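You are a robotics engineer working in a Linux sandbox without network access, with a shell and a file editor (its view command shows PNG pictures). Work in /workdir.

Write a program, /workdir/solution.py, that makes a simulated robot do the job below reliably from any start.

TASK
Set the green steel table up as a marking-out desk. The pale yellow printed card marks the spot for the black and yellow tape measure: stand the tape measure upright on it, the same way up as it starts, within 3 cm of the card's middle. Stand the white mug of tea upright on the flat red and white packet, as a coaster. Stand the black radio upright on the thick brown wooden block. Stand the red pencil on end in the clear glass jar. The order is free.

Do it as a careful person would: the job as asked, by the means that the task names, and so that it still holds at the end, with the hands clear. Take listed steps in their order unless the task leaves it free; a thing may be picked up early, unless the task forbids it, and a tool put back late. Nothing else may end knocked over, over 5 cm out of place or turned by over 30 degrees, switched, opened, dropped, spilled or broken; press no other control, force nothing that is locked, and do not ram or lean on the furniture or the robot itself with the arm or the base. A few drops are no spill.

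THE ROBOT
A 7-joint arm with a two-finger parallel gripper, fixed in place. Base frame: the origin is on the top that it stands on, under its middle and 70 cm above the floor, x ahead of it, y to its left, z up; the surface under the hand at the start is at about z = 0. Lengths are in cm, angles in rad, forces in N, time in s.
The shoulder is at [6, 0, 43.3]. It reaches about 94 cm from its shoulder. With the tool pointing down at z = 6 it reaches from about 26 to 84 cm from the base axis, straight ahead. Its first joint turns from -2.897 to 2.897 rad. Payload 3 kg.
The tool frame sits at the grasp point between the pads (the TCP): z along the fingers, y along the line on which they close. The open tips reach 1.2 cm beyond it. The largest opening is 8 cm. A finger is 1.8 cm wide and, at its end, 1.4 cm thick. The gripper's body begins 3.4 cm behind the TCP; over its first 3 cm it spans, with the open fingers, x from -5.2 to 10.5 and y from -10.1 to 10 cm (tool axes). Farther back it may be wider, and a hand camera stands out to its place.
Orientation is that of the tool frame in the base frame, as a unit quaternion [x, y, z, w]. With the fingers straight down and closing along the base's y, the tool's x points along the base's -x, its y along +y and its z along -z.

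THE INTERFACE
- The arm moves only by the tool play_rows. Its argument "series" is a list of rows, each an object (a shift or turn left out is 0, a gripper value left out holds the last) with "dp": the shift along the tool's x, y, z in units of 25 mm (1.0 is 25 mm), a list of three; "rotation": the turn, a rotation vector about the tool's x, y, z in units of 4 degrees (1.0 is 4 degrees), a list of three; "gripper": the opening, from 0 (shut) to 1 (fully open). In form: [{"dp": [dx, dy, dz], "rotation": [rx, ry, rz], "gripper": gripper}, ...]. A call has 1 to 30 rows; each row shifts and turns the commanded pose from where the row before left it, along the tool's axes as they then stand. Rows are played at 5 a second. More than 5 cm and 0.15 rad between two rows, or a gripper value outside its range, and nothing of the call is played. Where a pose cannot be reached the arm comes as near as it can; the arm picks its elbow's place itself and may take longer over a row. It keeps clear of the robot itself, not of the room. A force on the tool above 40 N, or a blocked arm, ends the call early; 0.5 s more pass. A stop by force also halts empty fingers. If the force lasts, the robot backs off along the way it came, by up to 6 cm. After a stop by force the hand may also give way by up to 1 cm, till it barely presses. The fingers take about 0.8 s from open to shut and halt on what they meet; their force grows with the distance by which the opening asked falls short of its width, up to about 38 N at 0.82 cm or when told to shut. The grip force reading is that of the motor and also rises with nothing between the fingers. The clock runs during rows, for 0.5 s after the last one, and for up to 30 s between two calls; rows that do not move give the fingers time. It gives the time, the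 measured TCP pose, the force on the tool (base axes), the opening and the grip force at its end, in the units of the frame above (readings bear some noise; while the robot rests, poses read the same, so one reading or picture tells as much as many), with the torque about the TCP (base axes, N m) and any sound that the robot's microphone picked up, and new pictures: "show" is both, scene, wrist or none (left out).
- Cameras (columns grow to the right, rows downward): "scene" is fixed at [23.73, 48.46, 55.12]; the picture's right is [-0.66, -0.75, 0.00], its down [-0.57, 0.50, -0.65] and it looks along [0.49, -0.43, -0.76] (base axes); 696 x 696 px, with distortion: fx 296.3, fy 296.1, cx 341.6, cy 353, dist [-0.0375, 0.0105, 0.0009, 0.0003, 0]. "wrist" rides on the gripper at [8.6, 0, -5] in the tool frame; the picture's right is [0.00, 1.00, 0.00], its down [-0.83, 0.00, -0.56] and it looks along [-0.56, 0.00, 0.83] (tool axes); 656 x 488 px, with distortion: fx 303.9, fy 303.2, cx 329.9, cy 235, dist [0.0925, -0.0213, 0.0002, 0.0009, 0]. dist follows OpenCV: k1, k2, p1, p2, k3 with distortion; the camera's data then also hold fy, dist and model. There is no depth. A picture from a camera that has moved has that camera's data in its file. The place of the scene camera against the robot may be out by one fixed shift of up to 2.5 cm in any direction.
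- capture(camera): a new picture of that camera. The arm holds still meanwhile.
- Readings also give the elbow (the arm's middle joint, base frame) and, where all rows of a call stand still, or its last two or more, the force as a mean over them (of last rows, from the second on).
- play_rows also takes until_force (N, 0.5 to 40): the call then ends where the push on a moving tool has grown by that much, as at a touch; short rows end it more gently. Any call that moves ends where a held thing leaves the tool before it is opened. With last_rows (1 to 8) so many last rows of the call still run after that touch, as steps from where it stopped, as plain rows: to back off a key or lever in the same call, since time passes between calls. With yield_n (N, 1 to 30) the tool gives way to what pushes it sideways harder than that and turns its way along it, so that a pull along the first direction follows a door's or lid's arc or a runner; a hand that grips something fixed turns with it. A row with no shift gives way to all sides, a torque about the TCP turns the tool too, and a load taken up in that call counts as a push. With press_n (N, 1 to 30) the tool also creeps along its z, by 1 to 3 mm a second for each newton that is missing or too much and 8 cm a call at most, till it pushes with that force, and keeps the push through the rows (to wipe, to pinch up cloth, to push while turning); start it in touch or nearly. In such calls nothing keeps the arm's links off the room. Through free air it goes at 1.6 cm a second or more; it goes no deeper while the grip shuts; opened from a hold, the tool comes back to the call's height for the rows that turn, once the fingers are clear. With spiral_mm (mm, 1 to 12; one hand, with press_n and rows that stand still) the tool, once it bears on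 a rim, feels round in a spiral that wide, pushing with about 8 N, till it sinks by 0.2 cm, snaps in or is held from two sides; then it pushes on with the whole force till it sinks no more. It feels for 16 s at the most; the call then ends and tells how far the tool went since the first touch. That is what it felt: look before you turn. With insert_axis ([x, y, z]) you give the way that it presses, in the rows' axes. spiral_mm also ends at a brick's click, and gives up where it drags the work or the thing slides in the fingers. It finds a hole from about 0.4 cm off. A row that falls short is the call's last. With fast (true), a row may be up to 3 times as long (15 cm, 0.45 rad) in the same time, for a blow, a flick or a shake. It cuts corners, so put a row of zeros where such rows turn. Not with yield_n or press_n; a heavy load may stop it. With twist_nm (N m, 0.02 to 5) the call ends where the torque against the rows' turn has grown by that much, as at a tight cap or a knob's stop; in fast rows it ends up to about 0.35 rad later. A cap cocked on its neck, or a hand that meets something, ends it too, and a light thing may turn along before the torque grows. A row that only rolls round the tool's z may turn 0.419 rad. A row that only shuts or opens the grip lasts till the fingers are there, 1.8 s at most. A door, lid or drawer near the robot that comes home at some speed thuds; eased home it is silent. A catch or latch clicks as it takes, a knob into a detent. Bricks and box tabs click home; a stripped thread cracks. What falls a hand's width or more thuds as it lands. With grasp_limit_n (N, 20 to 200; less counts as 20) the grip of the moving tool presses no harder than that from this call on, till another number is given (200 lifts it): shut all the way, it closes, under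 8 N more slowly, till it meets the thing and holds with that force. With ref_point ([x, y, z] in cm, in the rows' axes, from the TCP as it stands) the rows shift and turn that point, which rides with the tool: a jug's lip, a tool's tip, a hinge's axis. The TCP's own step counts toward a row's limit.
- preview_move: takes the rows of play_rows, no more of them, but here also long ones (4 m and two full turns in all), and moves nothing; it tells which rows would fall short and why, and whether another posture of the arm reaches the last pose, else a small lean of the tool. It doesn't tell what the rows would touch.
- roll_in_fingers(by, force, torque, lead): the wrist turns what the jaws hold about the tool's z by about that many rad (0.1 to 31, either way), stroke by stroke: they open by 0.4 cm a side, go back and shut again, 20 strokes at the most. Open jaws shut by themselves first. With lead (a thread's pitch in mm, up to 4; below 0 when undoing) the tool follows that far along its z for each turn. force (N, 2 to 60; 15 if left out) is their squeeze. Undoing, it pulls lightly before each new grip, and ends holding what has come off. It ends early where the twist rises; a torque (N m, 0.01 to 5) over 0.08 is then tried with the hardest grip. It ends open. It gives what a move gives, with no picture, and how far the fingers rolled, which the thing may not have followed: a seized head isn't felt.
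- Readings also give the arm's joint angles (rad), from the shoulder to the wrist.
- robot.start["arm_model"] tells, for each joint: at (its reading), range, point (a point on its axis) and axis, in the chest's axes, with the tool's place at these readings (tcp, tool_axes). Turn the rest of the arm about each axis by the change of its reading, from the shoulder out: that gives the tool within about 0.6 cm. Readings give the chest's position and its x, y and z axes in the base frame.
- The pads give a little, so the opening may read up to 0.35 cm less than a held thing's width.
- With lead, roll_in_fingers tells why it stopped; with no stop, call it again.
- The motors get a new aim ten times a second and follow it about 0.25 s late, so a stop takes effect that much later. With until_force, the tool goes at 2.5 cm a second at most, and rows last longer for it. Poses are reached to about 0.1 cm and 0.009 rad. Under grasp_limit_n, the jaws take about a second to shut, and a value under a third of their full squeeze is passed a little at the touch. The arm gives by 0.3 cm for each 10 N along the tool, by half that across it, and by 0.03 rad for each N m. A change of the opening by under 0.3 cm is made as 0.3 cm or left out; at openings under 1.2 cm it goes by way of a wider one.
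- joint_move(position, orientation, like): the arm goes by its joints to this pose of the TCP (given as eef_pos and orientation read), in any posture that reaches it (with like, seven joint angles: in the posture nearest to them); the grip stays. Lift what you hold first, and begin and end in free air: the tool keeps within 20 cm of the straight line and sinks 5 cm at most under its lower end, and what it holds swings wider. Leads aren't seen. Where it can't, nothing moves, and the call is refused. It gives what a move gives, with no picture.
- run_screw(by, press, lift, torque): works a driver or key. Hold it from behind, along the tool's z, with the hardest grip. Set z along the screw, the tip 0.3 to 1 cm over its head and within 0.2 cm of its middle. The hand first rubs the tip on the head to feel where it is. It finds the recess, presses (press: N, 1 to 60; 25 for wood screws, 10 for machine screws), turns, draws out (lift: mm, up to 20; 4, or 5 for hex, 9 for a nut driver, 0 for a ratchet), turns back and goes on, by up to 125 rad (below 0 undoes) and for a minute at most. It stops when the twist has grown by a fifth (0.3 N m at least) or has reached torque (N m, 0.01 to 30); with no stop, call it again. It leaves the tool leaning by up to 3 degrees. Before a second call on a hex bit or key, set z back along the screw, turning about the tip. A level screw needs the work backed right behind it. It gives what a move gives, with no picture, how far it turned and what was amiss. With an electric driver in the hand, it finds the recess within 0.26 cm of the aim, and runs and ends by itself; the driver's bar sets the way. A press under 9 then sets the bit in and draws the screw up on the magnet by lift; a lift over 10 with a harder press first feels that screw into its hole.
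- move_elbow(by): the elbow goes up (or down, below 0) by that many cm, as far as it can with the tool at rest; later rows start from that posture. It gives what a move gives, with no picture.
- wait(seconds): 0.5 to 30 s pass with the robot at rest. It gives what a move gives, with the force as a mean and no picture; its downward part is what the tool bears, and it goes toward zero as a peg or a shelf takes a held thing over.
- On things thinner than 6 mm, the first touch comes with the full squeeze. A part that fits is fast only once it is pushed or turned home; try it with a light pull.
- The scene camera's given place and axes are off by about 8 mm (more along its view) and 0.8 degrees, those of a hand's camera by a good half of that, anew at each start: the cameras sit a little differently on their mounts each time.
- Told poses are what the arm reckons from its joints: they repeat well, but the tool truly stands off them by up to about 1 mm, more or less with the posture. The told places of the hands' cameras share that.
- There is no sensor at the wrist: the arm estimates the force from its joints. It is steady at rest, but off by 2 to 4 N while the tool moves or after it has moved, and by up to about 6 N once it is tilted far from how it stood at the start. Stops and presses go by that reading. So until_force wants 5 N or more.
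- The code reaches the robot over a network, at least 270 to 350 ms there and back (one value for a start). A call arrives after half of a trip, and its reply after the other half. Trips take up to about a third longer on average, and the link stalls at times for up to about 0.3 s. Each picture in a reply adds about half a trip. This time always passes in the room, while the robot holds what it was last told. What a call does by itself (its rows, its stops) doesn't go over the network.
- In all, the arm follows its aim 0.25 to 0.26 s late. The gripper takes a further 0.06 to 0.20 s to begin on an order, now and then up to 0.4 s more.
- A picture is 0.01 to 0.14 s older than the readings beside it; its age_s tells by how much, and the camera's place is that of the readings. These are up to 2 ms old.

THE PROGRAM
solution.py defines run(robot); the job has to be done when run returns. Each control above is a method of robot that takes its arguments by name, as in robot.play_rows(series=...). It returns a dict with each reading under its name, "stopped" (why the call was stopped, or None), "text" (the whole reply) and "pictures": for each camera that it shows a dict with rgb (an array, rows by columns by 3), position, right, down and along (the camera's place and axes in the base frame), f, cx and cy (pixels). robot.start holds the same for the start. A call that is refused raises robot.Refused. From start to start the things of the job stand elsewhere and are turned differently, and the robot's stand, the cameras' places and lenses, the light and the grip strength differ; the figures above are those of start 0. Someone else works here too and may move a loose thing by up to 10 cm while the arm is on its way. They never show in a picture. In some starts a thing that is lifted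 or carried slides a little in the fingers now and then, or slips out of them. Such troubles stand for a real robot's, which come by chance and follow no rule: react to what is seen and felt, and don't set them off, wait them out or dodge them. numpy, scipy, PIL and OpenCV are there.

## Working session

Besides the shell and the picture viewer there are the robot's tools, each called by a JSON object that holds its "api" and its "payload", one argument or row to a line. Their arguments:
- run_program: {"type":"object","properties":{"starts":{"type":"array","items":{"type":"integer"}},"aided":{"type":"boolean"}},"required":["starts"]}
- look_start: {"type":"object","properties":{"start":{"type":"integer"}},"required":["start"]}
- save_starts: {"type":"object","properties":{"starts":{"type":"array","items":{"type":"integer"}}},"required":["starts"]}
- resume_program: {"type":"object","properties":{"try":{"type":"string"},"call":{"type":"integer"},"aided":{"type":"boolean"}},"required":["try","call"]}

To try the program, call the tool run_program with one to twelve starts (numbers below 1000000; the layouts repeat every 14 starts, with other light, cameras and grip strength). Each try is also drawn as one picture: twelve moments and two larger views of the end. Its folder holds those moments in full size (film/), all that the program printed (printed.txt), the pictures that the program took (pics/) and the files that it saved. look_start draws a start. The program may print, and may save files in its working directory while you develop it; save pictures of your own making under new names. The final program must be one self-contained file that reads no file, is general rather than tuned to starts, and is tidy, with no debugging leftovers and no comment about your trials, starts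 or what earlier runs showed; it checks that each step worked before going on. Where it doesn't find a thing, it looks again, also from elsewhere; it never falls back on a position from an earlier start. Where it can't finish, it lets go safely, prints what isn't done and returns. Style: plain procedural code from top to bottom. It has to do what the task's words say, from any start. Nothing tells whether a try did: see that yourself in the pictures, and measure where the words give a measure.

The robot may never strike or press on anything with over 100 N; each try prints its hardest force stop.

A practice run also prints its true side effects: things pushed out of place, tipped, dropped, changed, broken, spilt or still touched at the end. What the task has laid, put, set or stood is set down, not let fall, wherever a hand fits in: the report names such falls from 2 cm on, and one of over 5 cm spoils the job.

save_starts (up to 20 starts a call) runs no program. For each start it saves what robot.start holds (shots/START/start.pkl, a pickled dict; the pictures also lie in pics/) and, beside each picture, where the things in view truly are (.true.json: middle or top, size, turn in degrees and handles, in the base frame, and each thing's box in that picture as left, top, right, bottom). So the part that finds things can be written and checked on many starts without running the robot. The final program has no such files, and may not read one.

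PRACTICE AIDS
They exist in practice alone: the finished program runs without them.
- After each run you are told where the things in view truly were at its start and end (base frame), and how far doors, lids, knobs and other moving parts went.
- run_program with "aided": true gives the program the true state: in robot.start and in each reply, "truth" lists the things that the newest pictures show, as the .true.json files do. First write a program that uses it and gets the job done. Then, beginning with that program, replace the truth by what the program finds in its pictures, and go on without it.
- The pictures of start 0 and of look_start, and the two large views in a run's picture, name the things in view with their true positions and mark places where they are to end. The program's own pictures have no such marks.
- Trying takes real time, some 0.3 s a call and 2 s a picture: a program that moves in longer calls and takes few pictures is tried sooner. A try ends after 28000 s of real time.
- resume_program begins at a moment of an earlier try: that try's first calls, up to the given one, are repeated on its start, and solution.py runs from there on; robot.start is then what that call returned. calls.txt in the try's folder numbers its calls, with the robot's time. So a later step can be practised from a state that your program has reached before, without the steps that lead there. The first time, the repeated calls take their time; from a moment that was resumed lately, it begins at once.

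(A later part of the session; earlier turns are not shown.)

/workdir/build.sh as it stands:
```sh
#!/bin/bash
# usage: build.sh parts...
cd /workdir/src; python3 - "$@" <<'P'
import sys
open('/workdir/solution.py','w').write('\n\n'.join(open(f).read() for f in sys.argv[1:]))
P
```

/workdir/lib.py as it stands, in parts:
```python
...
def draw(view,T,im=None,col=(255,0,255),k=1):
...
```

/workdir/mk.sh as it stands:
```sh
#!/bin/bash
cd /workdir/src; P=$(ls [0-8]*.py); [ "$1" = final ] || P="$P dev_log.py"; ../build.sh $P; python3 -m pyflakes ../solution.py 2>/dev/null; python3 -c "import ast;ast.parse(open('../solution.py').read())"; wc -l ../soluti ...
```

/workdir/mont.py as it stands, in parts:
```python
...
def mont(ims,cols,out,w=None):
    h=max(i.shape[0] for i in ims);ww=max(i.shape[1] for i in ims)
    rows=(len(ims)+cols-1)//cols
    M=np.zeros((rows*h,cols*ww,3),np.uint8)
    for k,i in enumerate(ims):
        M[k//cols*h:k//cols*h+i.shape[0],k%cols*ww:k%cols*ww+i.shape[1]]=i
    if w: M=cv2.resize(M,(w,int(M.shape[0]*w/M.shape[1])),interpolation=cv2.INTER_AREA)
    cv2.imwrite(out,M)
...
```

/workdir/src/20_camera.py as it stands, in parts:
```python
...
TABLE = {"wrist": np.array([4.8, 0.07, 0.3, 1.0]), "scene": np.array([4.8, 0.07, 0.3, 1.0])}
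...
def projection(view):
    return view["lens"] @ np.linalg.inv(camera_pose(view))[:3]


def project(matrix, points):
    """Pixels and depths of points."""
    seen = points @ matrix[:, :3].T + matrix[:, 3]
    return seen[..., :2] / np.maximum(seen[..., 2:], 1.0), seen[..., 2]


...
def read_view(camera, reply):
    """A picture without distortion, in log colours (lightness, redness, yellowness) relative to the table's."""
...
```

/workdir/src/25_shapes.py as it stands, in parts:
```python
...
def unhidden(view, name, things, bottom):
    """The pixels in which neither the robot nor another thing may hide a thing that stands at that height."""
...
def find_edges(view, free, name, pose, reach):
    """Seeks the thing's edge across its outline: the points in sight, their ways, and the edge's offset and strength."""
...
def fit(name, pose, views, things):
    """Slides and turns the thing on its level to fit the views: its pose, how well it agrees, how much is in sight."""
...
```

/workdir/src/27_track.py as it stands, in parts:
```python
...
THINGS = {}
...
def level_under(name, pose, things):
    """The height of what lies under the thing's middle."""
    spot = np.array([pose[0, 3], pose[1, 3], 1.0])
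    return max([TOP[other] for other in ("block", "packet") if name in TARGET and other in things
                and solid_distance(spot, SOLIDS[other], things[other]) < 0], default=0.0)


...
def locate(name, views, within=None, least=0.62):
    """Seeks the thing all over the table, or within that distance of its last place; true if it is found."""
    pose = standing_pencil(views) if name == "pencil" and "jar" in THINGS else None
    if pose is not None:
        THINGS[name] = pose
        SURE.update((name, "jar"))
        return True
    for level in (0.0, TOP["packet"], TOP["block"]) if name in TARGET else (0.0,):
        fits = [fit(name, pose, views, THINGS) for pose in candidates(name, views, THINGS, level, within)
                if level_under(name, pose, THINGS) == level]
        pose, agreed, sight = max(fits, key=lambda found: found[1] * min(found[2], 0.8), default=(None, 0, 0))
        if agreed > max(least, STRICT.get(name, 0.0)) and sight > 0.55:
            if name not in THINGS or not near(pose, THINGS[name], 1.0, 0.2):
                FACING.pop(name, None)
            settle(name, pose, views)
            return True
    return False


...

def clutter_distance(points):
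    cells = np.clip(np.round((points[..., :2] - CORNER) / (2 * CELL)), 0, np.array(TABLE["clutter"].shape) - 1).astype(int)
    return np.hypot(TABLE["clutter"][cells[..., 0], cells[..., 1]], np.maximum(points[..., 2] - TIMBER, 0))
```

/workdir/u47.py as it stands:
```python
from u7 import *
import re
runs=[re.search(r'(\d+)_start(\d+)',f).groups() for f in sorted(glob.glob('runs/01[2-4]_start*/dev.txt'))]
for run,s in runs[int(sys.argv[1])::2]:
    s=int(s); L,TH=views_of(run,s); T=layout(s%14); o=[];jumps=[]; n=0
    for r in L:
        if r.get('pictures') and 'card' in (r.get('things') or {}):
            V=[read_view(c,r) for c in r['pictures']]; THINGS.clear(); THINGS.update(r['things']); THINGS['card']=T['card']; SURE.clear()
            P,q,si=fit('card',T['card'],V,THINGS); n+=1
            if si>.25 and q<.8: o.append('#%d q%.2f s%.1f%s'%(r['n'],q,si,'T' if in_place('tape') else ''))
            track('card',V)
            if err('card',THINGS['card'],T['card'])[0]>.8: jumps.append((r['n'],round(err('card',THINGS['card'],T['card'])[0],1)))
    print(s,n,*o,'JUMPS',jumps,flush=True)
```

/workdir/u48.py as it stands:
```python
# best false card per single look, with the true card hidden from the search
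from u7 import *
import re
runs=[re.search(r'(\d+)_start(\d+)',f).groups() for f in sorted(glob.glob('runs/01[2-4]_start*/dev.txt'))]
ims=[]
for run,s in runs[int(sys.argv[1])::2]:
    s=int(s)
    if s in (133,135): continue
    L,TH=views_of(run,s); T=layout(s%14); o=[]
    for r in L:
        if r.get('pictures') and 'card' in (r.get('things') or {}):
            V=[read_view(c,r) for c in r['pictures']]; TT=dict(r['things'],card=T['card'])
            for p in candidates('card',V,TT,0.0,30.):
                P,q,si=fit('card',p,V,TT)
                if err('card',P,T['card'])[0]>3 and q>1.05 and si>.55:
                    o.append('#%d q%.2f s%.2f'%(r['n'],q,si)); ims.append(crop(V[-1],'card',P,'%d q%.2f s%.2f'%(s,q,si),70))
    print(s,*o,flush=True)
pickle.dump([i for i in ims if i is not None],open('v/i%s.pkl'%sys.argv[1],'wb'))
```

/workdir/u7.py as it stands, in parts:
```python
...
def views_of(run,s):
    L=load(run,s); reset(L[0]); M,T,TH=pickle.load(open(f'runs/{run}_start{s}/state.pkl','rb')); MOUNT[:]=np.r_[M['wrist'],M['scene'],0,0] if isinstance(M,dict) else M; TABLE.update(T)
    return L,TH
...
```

View /workdir/v/a.png

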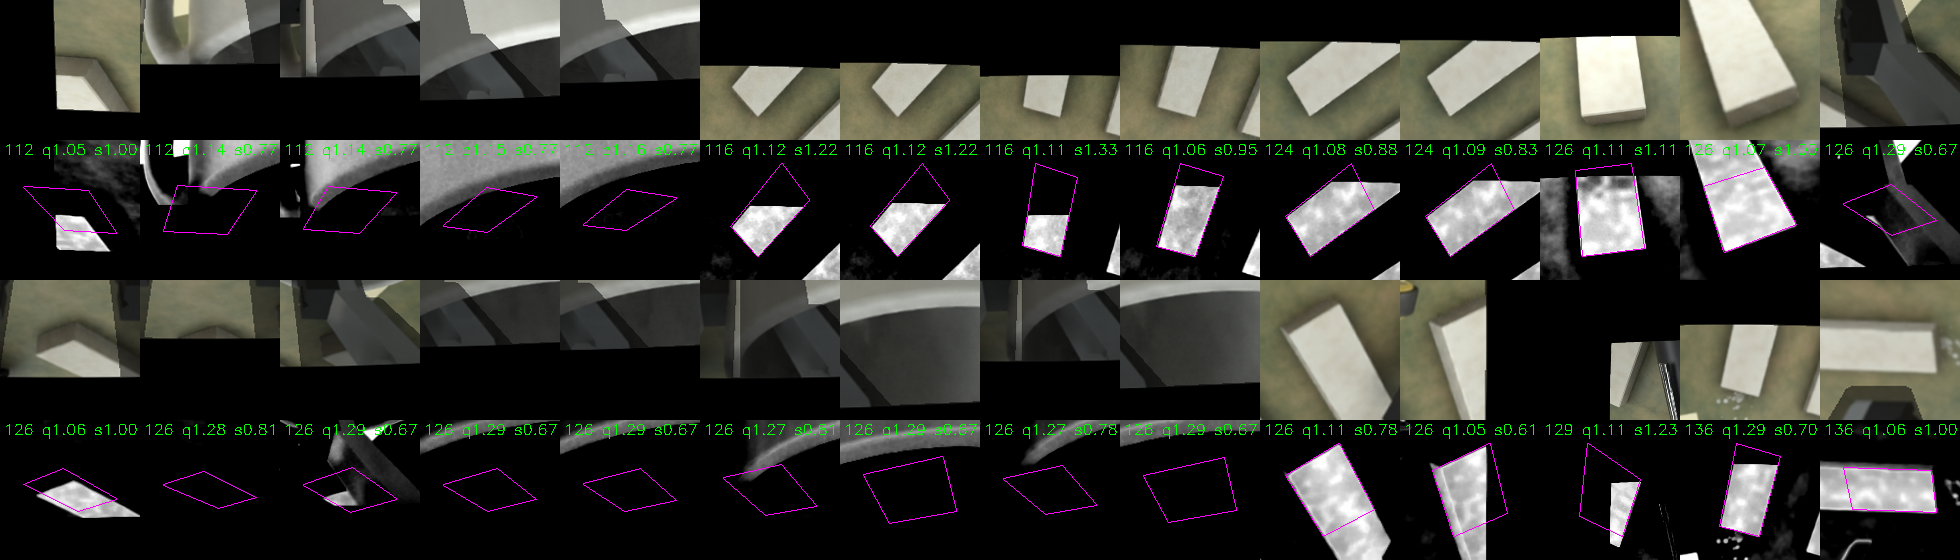

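```bash
cd /workdir && python - <<'E'
p='src/27_track.py'; s=open(p).read()
s=s.replace('''                if level_under(name, pose, THINGS) == level]
''','''                if level_under(name, pose, THINGS) == level and not (name == "card" and on_timber(pose))]
''')
s=s.replace('''def clutter_distance(points):''','''def on_timber(pose):
    return "clutter" in TABLE and clutter_distance(pose[:3, 3]) < 2


def clutter_distance(points):''')
open(p,'w').write(s)
E
sed -i "s/if err('card',P,T\['card'\])\[0\]>3 and q>1.05/if not on_timber(p) and err('card',P,T['card'])[0]>3 and q>1.0/" u48.py
export OMP_NUM_THREADS=1; (python u48.py 0 > v/o0.txt 2>&1 &  python u48.py 1 > v/o1.txt 2>&1; wait); cat v/o0.txt v/o1.txt | sort -n | cut -c1-200 | awk 'NF>1'; sed -i 's/q<.8/q<.7/' u47.py; (python u47.py 0 > v/o0.txt 2>&1 &  python u47.py 1 > v/o1.txt 2>&1; wait); cat v/o0.txt v/o1.txt | sort -n | cut -c1-150 | grep -v '^[0-9]* [0-9]* JUMPS \[\]'
```

```text
113 #43 q1.10 s0.80
113 32 #82 q0.40 s0.4T #85 q0.61 s0.3T JUMPS []
131 52 #86 q0.66 s0.5T #113 q0.67 s0.8T #115 q0.59 s0.6T #119 q0.67 s0.7T #132 q0.66 s0.7T JUMPS []
133 195 #45 q0.00 s0.5 #51 q0.00 s1.0 #53 q0.00 s1.0 #55 q0.00 s1.0 #61 q0.00 s1.0 #63 q0.00 s1.0 #65 q0.00 s1.0 #67 q0.00 s0.8 #69 q0.00 s0.7 #71 q0.
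135 200 #108 q0.05 s0.3T #112 q0.00 s0.4T #120 q0.00 s0.8T #122 q0.01 s1.0T #126 q0.00 s0.5T #132 q0.01 s0.6T #138 q0.01 s0.9T #142 q0.01 s0.9T #150 q
```

```bash
cd /workdir && ./mk.sh && cp -r src src_v4
```

```text
1539 ../solution.py
```

{"api": "run_program", "payload": {
  "starts": [145,147,149,150,154,158,146,148]
}}

```text
start 145: the program ran to its end; ended at 330 s after 119 calls; force stops 0; side effects: none; picture: runs/019_start145/film.png
truly, at the start (base frame, cm): tape measure middle [47.2, 16.6, 3.3], turned 0.0 degrees; job card middle [27.0, 30.7, 0.0], turned 92.0 degrees; mug middle [31.8, 10.3, 4.8], turned 14.0 degrees; disc packet middle [43.8, 37.6, 1.3], turned -118.0 degrees; radio middle [15.0, 75.9, 9.6], turned 0.0 degrees; timber offcut middle [47.0, 74.7, 3.0], turned 0.0 degrees; carpenter pencil middle [25.6, 43.9, 0.4], turned 165.0 degrees; brush jar top [38.5, 54.9, 0.4], turned 178.0 degrees
truly, at the end (base frame, cm): tape measure middle [27.0, 30.6, 3.4], turned 31.0 degrees; job card middle [27.0, 30.7, 0.0], turned 91.0 degrees; mug middle [45.5, 38.2, 7.2], turned 14.0 degrees; disc packet middle [43.8, 37.6, 1.2], turned -118.0 degrees; radio middle [47.5, 74.1, 15.6], turned 0.0 degrees; timber offcut middle [47.0, 74.7, 3.0], turned 0.0 degrees; carpenter pencil middle [38.6, 54.7, 5.9], turned -57.0 degrees; brush jar top [38.5, 54.9, 0.4], turned 178.0 degrees; radio volume knob middle [52.7, 68.9, 11.6], turned to 0.0 degrees (shut 0.0, open 270.0); brush jar middle [38.5, 54.9, 4.5], turned 178.0 degrees; radio tuning knob middle [57.4, 68.9, 11.6], turned to 0.0 degrees (shut 0.0, open 270.0)
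truly, parts that move: radio volume knob turns from 0 (shut) to 270 (open) degrees: 0 at the start, 0 to 0 on the way, 0 at the end; radio tuning knob turns from 0 (shut) to 270 (open) degrees: 0 at the start, 0 to 0 on the way, 0 at the end

start 147: the program ran to its end; ended at 408 s after 135 calls; force stops 0; side effects: none; picture: runs/019_start147/film.png
truly, at the start (base frame, cm): tape measure middle [15.0, -26.5, 3.3], turned -45.0 degrees; job card middle [61.1, -15.1, 0.0], turned 168.0 degrees; mug middle [33.6, -37.9, 4.8], turned 117.0 degrees; disc packet middle [45.0, -24.3, 1.3], turned 77.0 degrees; radio middle [60.0, 32.3, 9.6], turned 128.0 degrees; timber offcut middle [88.2, 7.6, 3.0], turned -45.0 degrees; carpenter pencil middle [53.6, 15.7, 0.4], turned -101.0 degrees; brush jar top [62.6, 9.3, 0.4], turned -108.0 degrees; brush jar middle [62.6, 9.3, 4.5], turned -108.0 degrees
truly, at the end (base frame, cm): tape measure middle [60.8, -15.3, 3.4], turned -12.0 degrees; job card middle [61.1, -15.1, 0.0], turned 168.0 degrees; mug middle [43.4, -22.9, 7.2], turned 139.0 degrees; disc packet middle [45.0, -24.3, 1.2], turned 77.0 degrees; radio middle [88.6, 6.2, 15.6], turned 131.0 degrees; timber offcut middle [88.2, 7.6, 3.0], turned -45.0 degrees; carpenter pencil middle [62.5, 9.2, 5.9], turned 55.0 degrees; brush jar top [62.6, 9.3, 0.4], turned -108.0 degrees; brush jar middle [62.6, 9.3, 4.5], turned -108.0 degrees

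start 149: the program ran to its end; ended at 347 s after 115 calls; force stops 0; side effects: none; picture: runs/019_start149/film.png
truly, at the start (base frame, cm): tape measure middle [47.5, -58.7, 3.3], turned 0.0 degrees; job card middle [48.0, -51.8, 0.0], turned 0.0 degrees; mug middle [62.2, -63.9, 4.8], turned -144.0 degrees; disc packet middle [73.2, -48.3, 1.3], turned -47.0 degrees; radio middle [40.6, 1.4, 9.6], turned -79.0 degrees; timber offcut middle [69.5, -15.7, 3.0], turned -74.0 degrees; carpenter pencil middle [46.5, -42.2, 0.4], turned 173.0 degrees; brush jar top [51.6, -25.2, 0.4], turned 55.0 degrees; long timber middle [-9.5, -48.8, 1.3], turned 1.0 degrees; long timber middle [-9.5, -64.8, 1.3], turned 1.0 degrees; long timber middle [-9.5, -32.8, 1.3], turned 1.0 degrees
truly, at the end (base frame, cm): tape measure middle [48.0, -51.8, 3.4], turned 0.0 degrees; job card middle [48.0, -51.8, 0.0], turned 0.0 degrees; mug middle [72.2, -49.3, 7.2], turned -135.0 degrees; disc packet middle [73.2, -48.3, 1.2], turned -47.0 degrees; radio middle [69.9, -15.6, 15.6], turned -75.0 degrees; timber offcut middle [69.5, -15.7, 3.0], turned -74.0 degrees; carpenter pencil middle [51.7, -25.0, 5.9], turned 66.0 degrees; brush jar top [51.6, -25.2, 0.4], turned 55.0 degrees; radio volume knob middle [66.3, -22.0, 11.6], turned to 0.0 degrees (shut 0.0, open 270.0); radio tuning knob middle [67.5, -26.5, 11.6], turned to 0.0 degrees (shut 0.0, open 270.0); brush jar middle [51.6, -25.2, 4.5], turned 55.0 degrees
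truly, parts that move: radio tuning knob turns from 0 (shut) to 270 (open) degrees: 0 at the start, 0 to 0 on the way, 0 at the end; radio volume knob turns from 0 (shut) to 270 (open) degrees: 0 at the start, 0 to 0 on the way, 0 at the end

start 150: the program ran to its end; ended at 318 s after 111 calls; force stops 0; side effects: none; picture: runs/019_start150/film.png
truly, at the start (base frame, cm): tape measure middle [48.1, -31.5, 3.3], turned 0.0 degrees; job card middle [52.7, -60.4, 0.0], turned -66.0 degrees; mug middle [70.7, -49.1, 4.8], turned -144.0 degrees; disc packet middle [70.4, -31.1, 1.3], turned -129.0 degrees; radio middle [43.5, 0.2, 9.6], turned -15.0 degrees; timber offcut middle [77.5, 0.0, 3.0], turned 0.0 degrees; carpenter pencil middle [51.7, -21.5, 0.4], turned 73.0 degrees; brush jar top [66.7, -14.3, 0.4], turned -28.0 degrees
truly, at the end (base frame, cm): tape measure middle [52.7, -60.4, 3.4], turned -6.0 degrees; job card middle [52.7, -60.4, 0.0], turned -66.0 degrees; mug middle [69.1, -32.5, 7.2], turned -127.0 degrees; disc packet middle [70.4, -31.1, 1.2], turned -129.0 degrees; radio middle [77.6, 0.7, 15.6], turned 0.0 degrees; timber offcut middle [77.5, 0.0, 3.0], turned 0.0 degrees; carpenter pencil middle [66.9, -14.2, 5.9], turned 52.0 degrees; brush jar top [66.7, -14.3, 0.4], turned -28.0 degrees; radio volume knob middle [82.7, -4.4, 11.6], turned to 0.0 degrees (shut 0.0, open 270.0); brush jar middle [66.7, -14.3, 4.5], turned -28.0 degrees; radio tuning knob middle [87.4, -4.5, 11.6], turned to 0.0 degrees (shut 0.0, open 270.0)
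truly, parts that move: radio volume knob turns from 0 (shut) to 270 (open) degrees: 0 at the start, 0 to 0 on the way, 0 at the end; radio tuning knob turns from 0 (shut) to 270 (open) degrees: 0 at the start, 0 to 0 on the way, 0 at the end

start 154: the program ran to its end; ended at 331 s after 117 calls; force stops 0; side effects: none; picture: runs/019_start154/film.png
truly, at the start (base frame, cm): tape measure middle [36.1, -13.2, 3.3], turned -45.0 degrees; job card middle [38.6, 11.3, 0.0], turned -102.0 degrees; mug middle [46.8, -5.3, 4.8], turned 98.0 degrees; disc packet middle [57.6, 7.4, 1.3], turned 50.0 degrees; radio middle [64.3, 43.2, 9.6], turned -45.0 degrees; timber offcut middle [86.1, 19.7, 3.0], turned -45.0 degrees; carpenter pencil middle [49.1, 18.6, 0.4], turned 153.0 degrees; brush jar top [66.4, 16.5, 0.4], turned 6.0 degrees
truly, at the end (base frame, cm): tape measure middle [38.6, 11.4, 3.4], turned 3.0 degrees; job card middle [38.6, 11.3, 0.0], turned -102.0 degrees; mug middle [56.6, 9.2, 7.2], turned 128.0 degrees; disc packet middle [57.6, 7.4, 1.2], turned 50.0 degrees; radio middle [87.0, 19.8, 15.6], turned -46.0 degrees; timber offcut middle [86.1, 19.7, 3.0], turned -45.0 degrees; carpenter pencil middle [66.5, 16.5, 5.9], turned -60.0 degrees; brush jar top [66.4, 16.5, 0.4], turned 6.0 degrees; radio volume knob middle [86.9, 12.5, 11.6], turned to 0.0 degrees (shut 0.0, open 270.0); brush jar middle [66.4, 16.5, 4.5], turned 6.0 degrees; radio tuning knob middle [90.1, 9.1, 11.6], turned to 0.0 degrees (shut 0.0, open 270.0)
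truly, parts that move: radio volume knob turns from 0 (shut) to 270 (open) degrees: 0 at the start, 0 to 0 on the way, 0 at the end; radio tuning knob turns from 0 (shut) to 270 (open) degrees: 0 at the start, 0 to 0 on the way, 0 at the end

start 158: the program ran to its end; ended at 372 s after 128 calls; force stops 0; side effects: none; picture: runs/019_start158/film.png
truly, at the start (base frame, cm): tape measure middle [54.4, -58.4, 3.3], turned 0.0 degrees; job card middle [47.7, -41.0, 0.0], turned -91.0 degrees; mug middle [75.3, -59.6, 4.8], turned 124.0 degrees; disc packet middle [62.5, -38.2, 1.3], turned -86.0 degrees; radio middle [41.9, 12.1, 9.6], turned -174.0 degrees; timber offcut middle [74.1, -5.2, 3.0], turned 105.0 degrees; carpenter pencil middle [39.2, -19.7, 0.4], turned 80.0 degrees; brush jar top [57.6, -15.2, 0.4], turned 83.0 degrees; brush jar middle [57.6, -15.2, 4.5], turned 83.0 degrees
truly, at the end (base frame, cm): tape measure middle [47.7, -40.9, 3.4], turned -1.0 degrees; job card middle [47.7, -41.0, 0.0], turned -91.0 degrees; mug middle [62.2, -36.3, 7.2], turned 112.0 degrees; disc packet middle [62.5, -38.2, 1.2], turned -86.0 degrees; radio middle [73.7, -5.4, 15.6], turned 106.0 degrees; timber offcut middle [74.1, -5.2, 3.0], turned 105.0 degrees; carpenter pencil middle [57.6, -15.1, 5.9], turned 86.0 degrees; brush jar top [57.6, -15.2, 0.4], turned 83.0 degrees; brush jar middle [57.6, -15.2, 4.5], turned 83.0 degrees
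truly, parts that move: radio volume knob turns from 0 (shut) to 270 (open) degrees: 0 at the start, 0 to 0 on the way, 0 at the end; radio tuning knob turns from 0 (shut) to 270 (open) degrees: 159.9 at the start, 159.9 to 159.9 on the way, 159.9 at the end

start 146: the program ran to its end; ended at 476 s after 160 calls; force stops 0; side effects: none; picture: runs/019_start146/film.png
truly, at the start (base frame, cm): tape measure middle [76.3, -8.0, 3.3], turned 45.0 degrees; job card middle [72.9, 15.9, 0.0], turned 43.0 degrees; mug middle [90.6, 11.7, 4.8], turned 172.0 degrees; disc packet middle [81.4, 31.9, 1.3], turned 45.0 degrees; radio middle [30.1, 32.9, 9.6], turned -41.0 degrees; timber offcut middle [42.7, 55.9, 3.0], turned -19.0 degrees; carpenter pencil middle [63.1, 25.7, 0.4], turned 168.0 degrees; brush jar top [61.3, 39.2, 0.4], turned -66.0 degrees
truly, at the end (base frame, cm): tape measure middle [72.9, 16.0, 3.4], turned 58.0 degrees; job card middle [72.9, 15.9, 0.0], turned 43.0 degrees; mug middle [79.4, 32.0, 7.2], turned -174.0 degrees; disc packet middle [81.4, 31.9, 1.2], turned 45.0 degrees; radio middle [42.9, 56.3, 15.6], turned -20.0 degrees; timber offcut middle [42.7, 55.8, 3.0], turned -19.0 degrees; carpenter pencil middle [61.7, 39.4, 5.9], turned 28.0 degrees; brush jar top [61.4, 39.2, 0.4], turned -66.0 degrees; radio tuning knob middle [50.5, 48.1, 11.6], turned to 0.0 degrees (shut 0.0, open 270.0); radio volume knob middle [46.1, 49.7, 11.6], turned to 0.0 degrees (shut 0.0, open 270.0); brush jar middle [61.4, 39.2, 4.5], turned -66.0 degrees
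truly, parts that move: radio tuning knob turns from 0 (shut) to 270 (open) degrees: 0 at the start, 0 to 0 on the way, 0 at the end; radio volume knob turns from 0 (shut) to 270 (open) degrees: 0 at the start, 0 to 0 on the way, 0 at the end

start 148: the program ran to its end; ended at 309 s after 112 calls; force stops 0; side effects: none; picture: runs/019_start148/film.png
truly, at the start (base frame, cm): tape measure middle [43.5, -46.8, 3.3], turned 0.0 degrees; job card middle [46.4, -33.1, 0.0], turned 154.0 degrees; mug middle [44.4, -57.1, 4.8], turned -3.0 degrees; disc packet middle [66.6, -54.9, 1.3], turned -130.0 degrees; radio middle [40.0, 7.6, 9.6], turned -41.0 degrees; timber offcut middle [69.6, 7.0, 3.0], turned 112.0 degrees; carpenter pencil middle [62.3, -35.7, 0.4], turned 45.0 degrees; brush jar top [56.2, -18.1, 0.4], turned -65.0 degrees; radio tuning knob middle [44.0, -2.8, 5.6], turned to 0.0 degrees (shut 0.0, open 270.0); radio volume knob middle [40.5, 0.3, 5.6], turned to 0.0 degrees (shut 0.0, open 270.0); brush jar middle [56.2, -18.1, 4.5], turned -65.0 degrees
truly, at the end (base frame, cm): tape measure middle [46.4, -33.1, 3.4], turned 4.0 degrees; job card middle [46.4, -33.1, 0.0], turned 154.0 degrees; mug middle [68.0, -54.1, 7.2], turned 19.0 degrees; disc packet middle [66.6, -54.9, 1.2], turned -130.0 degrees; radio middle [70.4, 7.2, 15.6], turned -68.0 degrees; timber offcut middle [69.6, 7.0, 3.0], turned 112.0 degrees; carpenter pencil middle [56.2, -18.0, 5.9], turned 88.0 degrees; brush jar top [56.2, -18.1, 0.4], turned -65.0 degrees; radio tuning knob middle [69.2, -3.9, 11.6], turned to 0.0 degrees (shut 0.0, open 270.0); brush jar middle [56.2, -18.1, 4.5], turned -65.0 degrees; radio volume knob middle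 [67.5, 0.5, 11.6], turned to 0.0 degrees (shut 0.0, open 270.0)
truly, parts that move: radio tuning knob turns from 0 (shut) to 270 (open) degrees: 0 at the start, 0 to 0 on the way, 0 at the end; radio volume knob turns from 0 (shut) to 270 (open) degrees: 0 at the start, 0 to 0 on the way, 0 at the end
```

```bash
cd /workdir; python rep.py 019 | cut -c1-1100; cat runs/019_start*/printed.txt
```

```text
145 : pencil->jar c3.5 dz0.11 OK | radio->block c6.0 [#53 play_ 1 both t168 [17.11, 76.24, 18.38] F [0.4, 0.2, -10.5] gap 0.0 stopped in row 1: the held thing left the tool] dz-0.38 OK | tape->card c0.5 dz-0.02 OK | mug->packet c3.5 dz0.15 OK |
146 : pencil->jar c6.2 nopick FAIL | radio->block c0.7 {track block UNSURE q0.51 s0.50 (42.8 55.7 0.0 y161)} NOCARRY dz-0.14 ANEW None len20 dz-0.16 FAIL | radio->block c0.3 dz-0.18 OK | pencil->jar c3.2 dz0.03 OK | mug->packet c6.8 dz0.16 OK | tape->card c0.4 dz-0.01 OK |
147 : radio->block c3.5 dz0.51 OK | pencil->jar c6.4 nopick FAIL | pencil->jar c6.6 nopick FAIL | pencil->jar c6.9 {LOCATE pencil False} dz0.30 OK | mug->packet c1.7 dz0.11 OK | tape->card c1.2 dz0.03 OK |
148 : pencil->jar c3.8 {LOCATE pencil False} dz0.24 OK | mug->packet c2.5 dz0.08 OK | radio->block c1.6 dz-0.30 OK | tape->card c0.5 dz0.00 OK |
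149 : pencil->jar c3.4 nopick FAIL | pencil->jar c3.0 dz-0.23 OK | mug->packet c4.4 dz0.17 OK | radio->block c1.8 dz-0.23 OK | tape->card c0.4 dz0.05 OK |
150 : radio->block c1.2 dz-0.27 OK | pencil->jar c5.2 dz-0.17 OK | mug->packet c2.5 dz0.12 OK | tape->card c0.7 dz-0.05 OK |
154 : pencil->jar c3.2 dz0.04 OK | mug->packet c1.8 dz0.16 OK | radio->block c3.1 dz-0.19 OK | tape->card c0.8 dz-0.09 OK |
158 : pencil->jar c3.7 dz-0.24 OK | PLAN NONE of 0 mug->None c7.1 dz-0.03 FAIL | mug->packet c8.1 dz0.16 OK | radio->block c1.6 dz-0.27 OK | tape->card c0.5 {track(side) mug UNSURE q0.50 s0.89 (62.9 -37.9 2.5 y112)} dz-0.03 OK |
```

View /workdir/runs/019_start147/film.png

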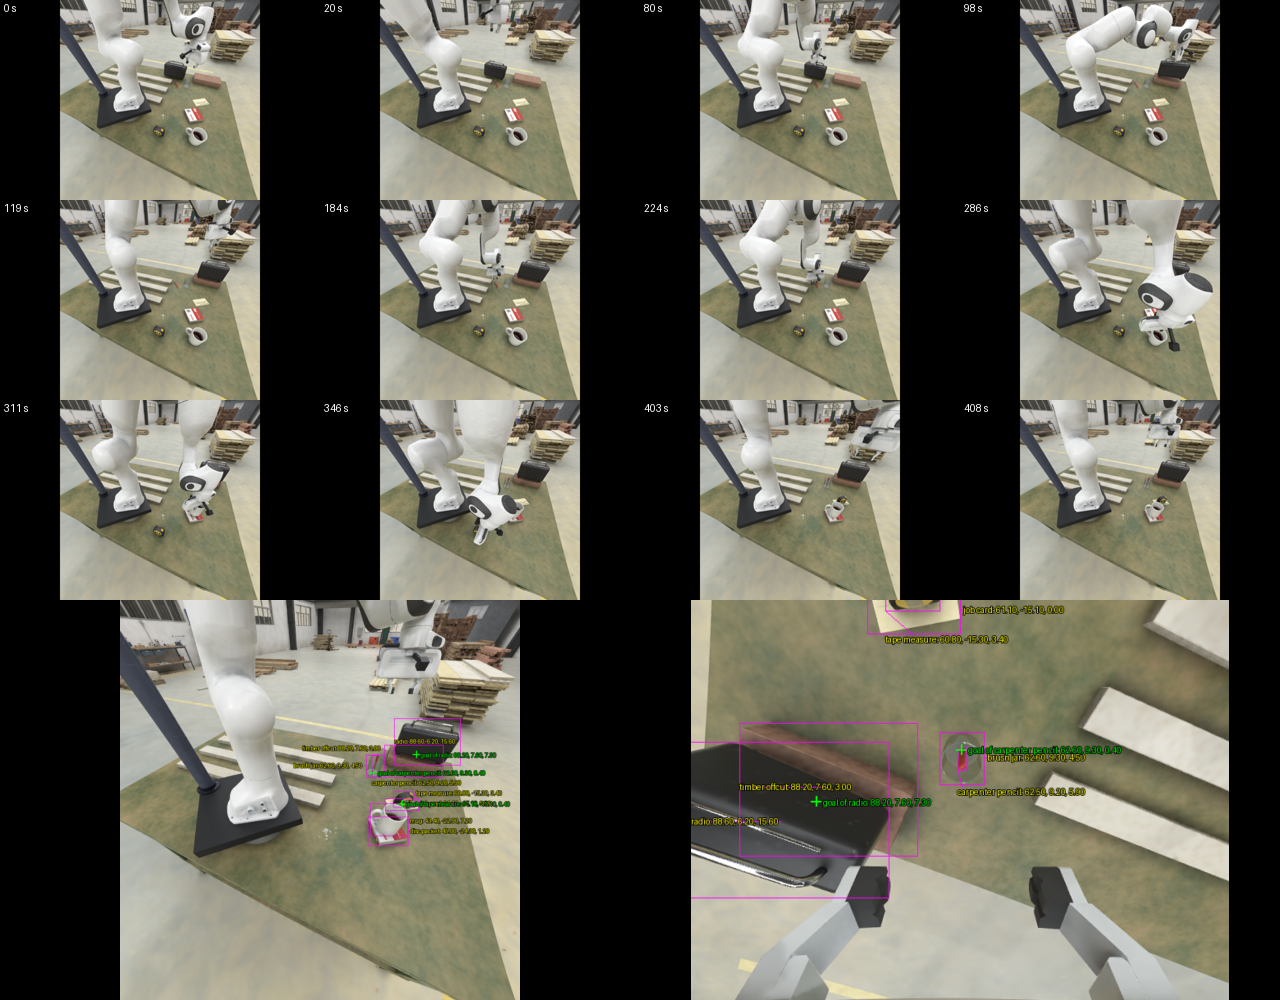

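```bash
cd /workdir && grep -v '^   #' runs/019_start147/dev.txt | sed -n 10,48p | cut -c1-170; grep -n -B14 -A3 'UNSURE' runs/019_start146/dev.txt | cut -c1-170
```

```text
PLAN radio->block c3.5 g[ 0.  -0.1 17.3] ax[-0.09 -0.09 -0.99] lift8 place(88.5 7.9 23.3 y-45)
  track radio sure q0.97 s1.66 (59.9 32.4 0.0 y129)
  track radio sure q0.94 s1.39 (59.9 32.4 0.0 y129)
  track radio sure q0.80 s1.06 (59.8 32.4 0.0 y129)
PICK radio True
  track block sure q1.00 s0.80 (88.1 7.9 0.0 y135)
  track block sure q1.00 s0.56 (88.3 7.9 0.0 y135)
  track block sure q1.00 s0.52 (88.4 8.0 0.0 y135)
CARRY radio->block True dz 0.51
  track radio sure q0.95 s1.89 (88.7 6.5 6.0 y132)
JOB radio try 1 in_place True cpu 54
PLAN pencil->jar c6.4 g[-4.7  0.   1.6] ax[ 0.34 -0.   -0.94] lift11 place(63.1 8.4 10.6 y-75)
  track pencil sure q0.99 s2.00 (53.5 15.9 0.0 y-101)
  track pencil sure q0.99 s1.98 (53.5 15.9 0.0 y-101)
PICK pencil False
JOB pencil try 1 in_place False cpu 72
PLAN pencil->jar c6.6 g[-4.7  0.   1.6] ax[ 0.26 -0.   -0.97] lift11 place(63.1 8.4 10.6 y-75)
  track pencil sure q0.99 s2.00 (53.5 15.9 0.0 y-101)
  track pencil sure q1.00 s1.97 (53.5 15.9 0.0 y-101)
PICK pencil False
JOB pencil try 2 in_place False cpu 89
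PLAN pencil->jar c6.9 g[-4.6  0.   1.5] ax[ 0.17 -0.   -0.98] lift11 place(63.1 8.5 10.5 y-75)
  track pencil sure q0.99 s2.00 (53.5 15.9 0.0 y-101)
  track pencil sure q0.99 s1.94 (53.5 15.9 0.0 y-101)
  track pencil sure q1.00 s1.33 (53.5 15.9 0.0 y-101)
PICK pencil True
  track jar sure q1.23 s1.20 (62.6 9.5 0.0 y0)
  track jar sure q1.05 s1.00 (62.5 9.2 0.0 y0)
  LOCATE pencil False 
  track jar sure q0.00 s0.00 (62.5 9.2 0.0 y0)
CARRY pencil->jar True dz 0.30
  LOCATE pencil True (62.9 9.8 5.9 y-90)
  track pencil sure q0.00 s0.00 (62.9 9.8 5.9 y-90)
JOB pencil try 3 in_place True cpu 106
PLAN mug->packet c1.7 g[2.7 2.7 7.2] ax[ 0. -0. -1.] lift5 place(41.5 -24.2 9.7 y-88)
  track mug sure q0.88 s0.89 (34.3 -39.3 0.0 y117)
  track mug sure q0.90 s0.84 (34.2 -39.3 0.0 y117)
  track mug sure q0.86 s0.70 (34.2 -39.3 0.0 y117)
PICK mug True
49-  track radio sure q0.76 s0.84 (30.3 32.6 0.0 y140)
50-   #33 play_ 3  t130 [30.15, 32.58, 17.0] F [2.0, -0.1, 0.7] gap 0.0 q [0.9, 0.2, 0.0, 2.7, -0.0, 0.3, -1.5]
51-PICK radio True
52-   #34 play_ 4  t132 [30.15, 32.53, 18.19] F [0.5, 0.1, -12.3] gap 0.0 q [0.9, 0.1, 0.0, 2.7, -0.0, 0.3, -1.5]
53-   #35 play_ 7  t134 [34.35, 39.62, 18.19] F [0.7, -0.5, -10.8] gap 0.0 q [0.9, 0.3, 0.0, 2.4, -0.0, 0.4, -1.6]
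54-   #36 play_ 1 both t136 [34.34, 39.63, 18.22] F [0.8, -0.3, -10.9] gap 0.0 q [0.9, 0.3, 0.0, 2.4, -0.0, 0.4, -1.6]
55-  track block sure q0.99 s1.25 (42.8 55.7 0.0 y161)
56-   #37 play_ 11  t139 [34.34, 39.63, 24.95] F [-0.4, 0.7, -11.6] gap 0.0 q [0.9, 0.1, 0.1, 2.4, -0.0, 0.6, -1.6]
57-   #38 play_ 14  t143 [42.76, 55.71, 24.9] F [0.6, 0.2, -9.7] gap 0.0 q [0.9, 0.6, 0.1, 1.7, -0.1, 0.8, -1.8]
58-   #39 play_ 1 both t144 [42.75, 55.71, 24.91] F [0.8, 0.3, -9.5] gap 0.0 q [0.9, 0.6, 0.1, 1.7, -0.1, 0.8, -1.8]
59-  track block sure q0.79 s0.50 (42.8 55.7 0.0 y161)
60-   #40 play_ 4  t146 [42.83, 55.75, 24.81] F [0.1, 0.7, -9.2] gap 0.0 q [0.9, 0.6, 0.1, 1.7, -0.1, 0.8, -1.8]
61-   #41 play_ 24  t151 [42.87, 55.8, 22.85] F [0.7, 1.0, 1.3] gap 0.0 q [0.9, 0.6, 0.1, 1.7, -0.1, 0.8, -1.8] stopped in row 20: the force on the tool changed by as muc
62-   #42 play_ 1 both t152 [42.86, 55.75, 22.86] F [-0.7, 1.4, 1.3] gap 0.0 q [0.9, 0.6, 0.1, 1.7, -0.1, 0.8, -1.8]
63:  track block UNSURE q0.51 s0.50 (42.8 55.7 0.0 y161)
64-CARRY radio->block False dz -0.14
65-   #43 play_ 1 wrist t154 [42.86, 55.75, 22.86] F [-0.7, 1.4, 1.3] gap 0.0 q [0.9, 0.6, 0.1, 1.7, -0.1, 0.8, -1.8]
66-ANEW None len20
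```

```bash
cd /workdir && grep -n -A14 'PLAN pencil->jar c6.4' runs/019_start147/dev.txt | cut -c1-170; cat > u49.py <<'E'
from u7 import *
ims=[]
L,TH=views_of('019',146)
for r in L:
    if r.get('n') in (39,42):
        for c in r['pictures']:
            v=read_view(c,r); T=dict(r['things']); print(c,fit('block',T['block'],[v],T)[1:])
            im=draw(v,T); free=unhidden(v,'block',T,0); pts,w,size,off,st=find_edges(v,free,'block',T['block'],.6)
            for p,o,s_ in zip(project(projection(v),pts)[0],off,st): cv2.circle(im,tuple(p.astype(int)),3,(0,255,0) if abs(o)<.4 and s_>.5 else (0,0,255),-1)
            ims.append(im)
L,TH=views_of('019',147)
k=0
for r in L:
    if r.get('pictures') and 'wrist' in r['pictures'] and 39<r.get('n',0)<50 and k<2 and r['eef_pos'][2]<14:
        v=read_view('wrist',r); T=dict(r['things']); ims.append(draw(v,T)); k+=1
        print(r['n'],{n:np.round(fit(n,T[n],[v],T)[1:],2) for n in T if n!='pencil'})
mont(ims,3,'v/a.png')
E
OMP_NUM_THREADS=1 python u49.py
```

```text
62:PLAN pencil->jar c6.4 g[-4.7  0.   1.6] ax[ 0.34 -0.   -0.94] lift11 place(63.1 8.4 10.6 y-75)
63-   #44 play_ 13  t144 [54.84, 22.08, 10.56] F [0.7, 0.6, -1.0] gap 3.6 q [0.5, 0.6, -0.0, 2.0, -0.4, 0.7, -0.6]
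64-   #45 play_ 1 both t145 [54.82, 22.1, 10.58] F [0.7, 0.5, -1.0] gap 3.6 q [0.5, 0.6, -0.0, 2.0, -0.4, 0.7, -0.6]
65-  track pencil sure q0.99 s2.00 (53.5 15.9 0.0 y-101)
66-   #46 play_ 8  t148 [54.5, 21.29, 5.79] F [-0.5, 0.4, 0.0] gap 3.6 q [0.5, 0.8, -0.1, 2.0, -0.4, 0.6, -0.6]
67-   #47 play_ 1 both t149 [54.5, 21.29, 5.8] F [-0.4, 0.4, -0.1] gap 3.6 q [0.5, 0.8, -0.1, 2.0, -0.4, 0.6, -0.6]
68-  track pencil sure q0.99 s1.98 (53.5 15.9 0.0 y-101)
69-   #48 play_ 7  t153 [54.44, 20.52, 2.03] F [2.8, -1.8, 1.7] gap 3.58 q [0.5, 0.8, -0.1, 2.0, -0.4, 0.6, -0.5] stopped in row 7: the force on the tool changed by as mu
70-PICK pencil False
71-JOB pencil try 1 in_place False cpu 72
72-   #49 play_ 19  t174 [55.04, 24.97, 40.02] F [-0.4, -1.9, -0.9] gap 3.6 q [0.5, 0.2, 0.0, 1.9, -0.3, 1.3, -0.7]
73-   #50 joint 0  t175 [54.98, 23.79, 40.0] F [-0.1, -0.5, 0.0] gap 3.6 q [0.5, 0.1, 0.0, 2.0, -0.2, 1.2, -0.8]
74-PLAN pencil->jar c6.6 g[-4.7  0.   1.6] ax[ 0.26 -0.   -0.97] lift11 place(63.1 8.4 10.6 y-75)
75-   #52 play_ 13  t179 [54.54, 21.64, 10.5] F [-0.2, 0.4, 0.3] gap 3.6 q [0.5, 0.6, -0.0, 2.1, -0.3, 0.6, -0.6]
76-   #53 play_ 1 both t180 [54.53, 21.64, 10.54] F [-0.2, 0.3, 0.2] gap 3.6 q [0.5, 0.6, -0.0, 2.1, -0.3, 0.6, -0.6]
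scene (np.float64(0.7650106549194445), 0.5)
wrist (0.0, 0.0)
scene (np.float64(0.5140811204864161), 0.5)
wrist (0.0, 0.0)
45 {'radio': array([0., 0.]), 'block': array([0., 0.]), 'packet': array([0., 0.]), 'mug': array([0., 0.]), 'tape': array([0., 0.]), 'card': array([0., 0.]), 'jar': array([1.2 , 0.86])}
47 {'radio': array([0., 0.]), 'block': array([0., 0.]), 'packet': array([0., 0.]), 'mug': array([0., 0.]), 'tape': array([0., 0.]), 'card': array([0., 0.]), 'jar': array([1.24, 0.55])}
```

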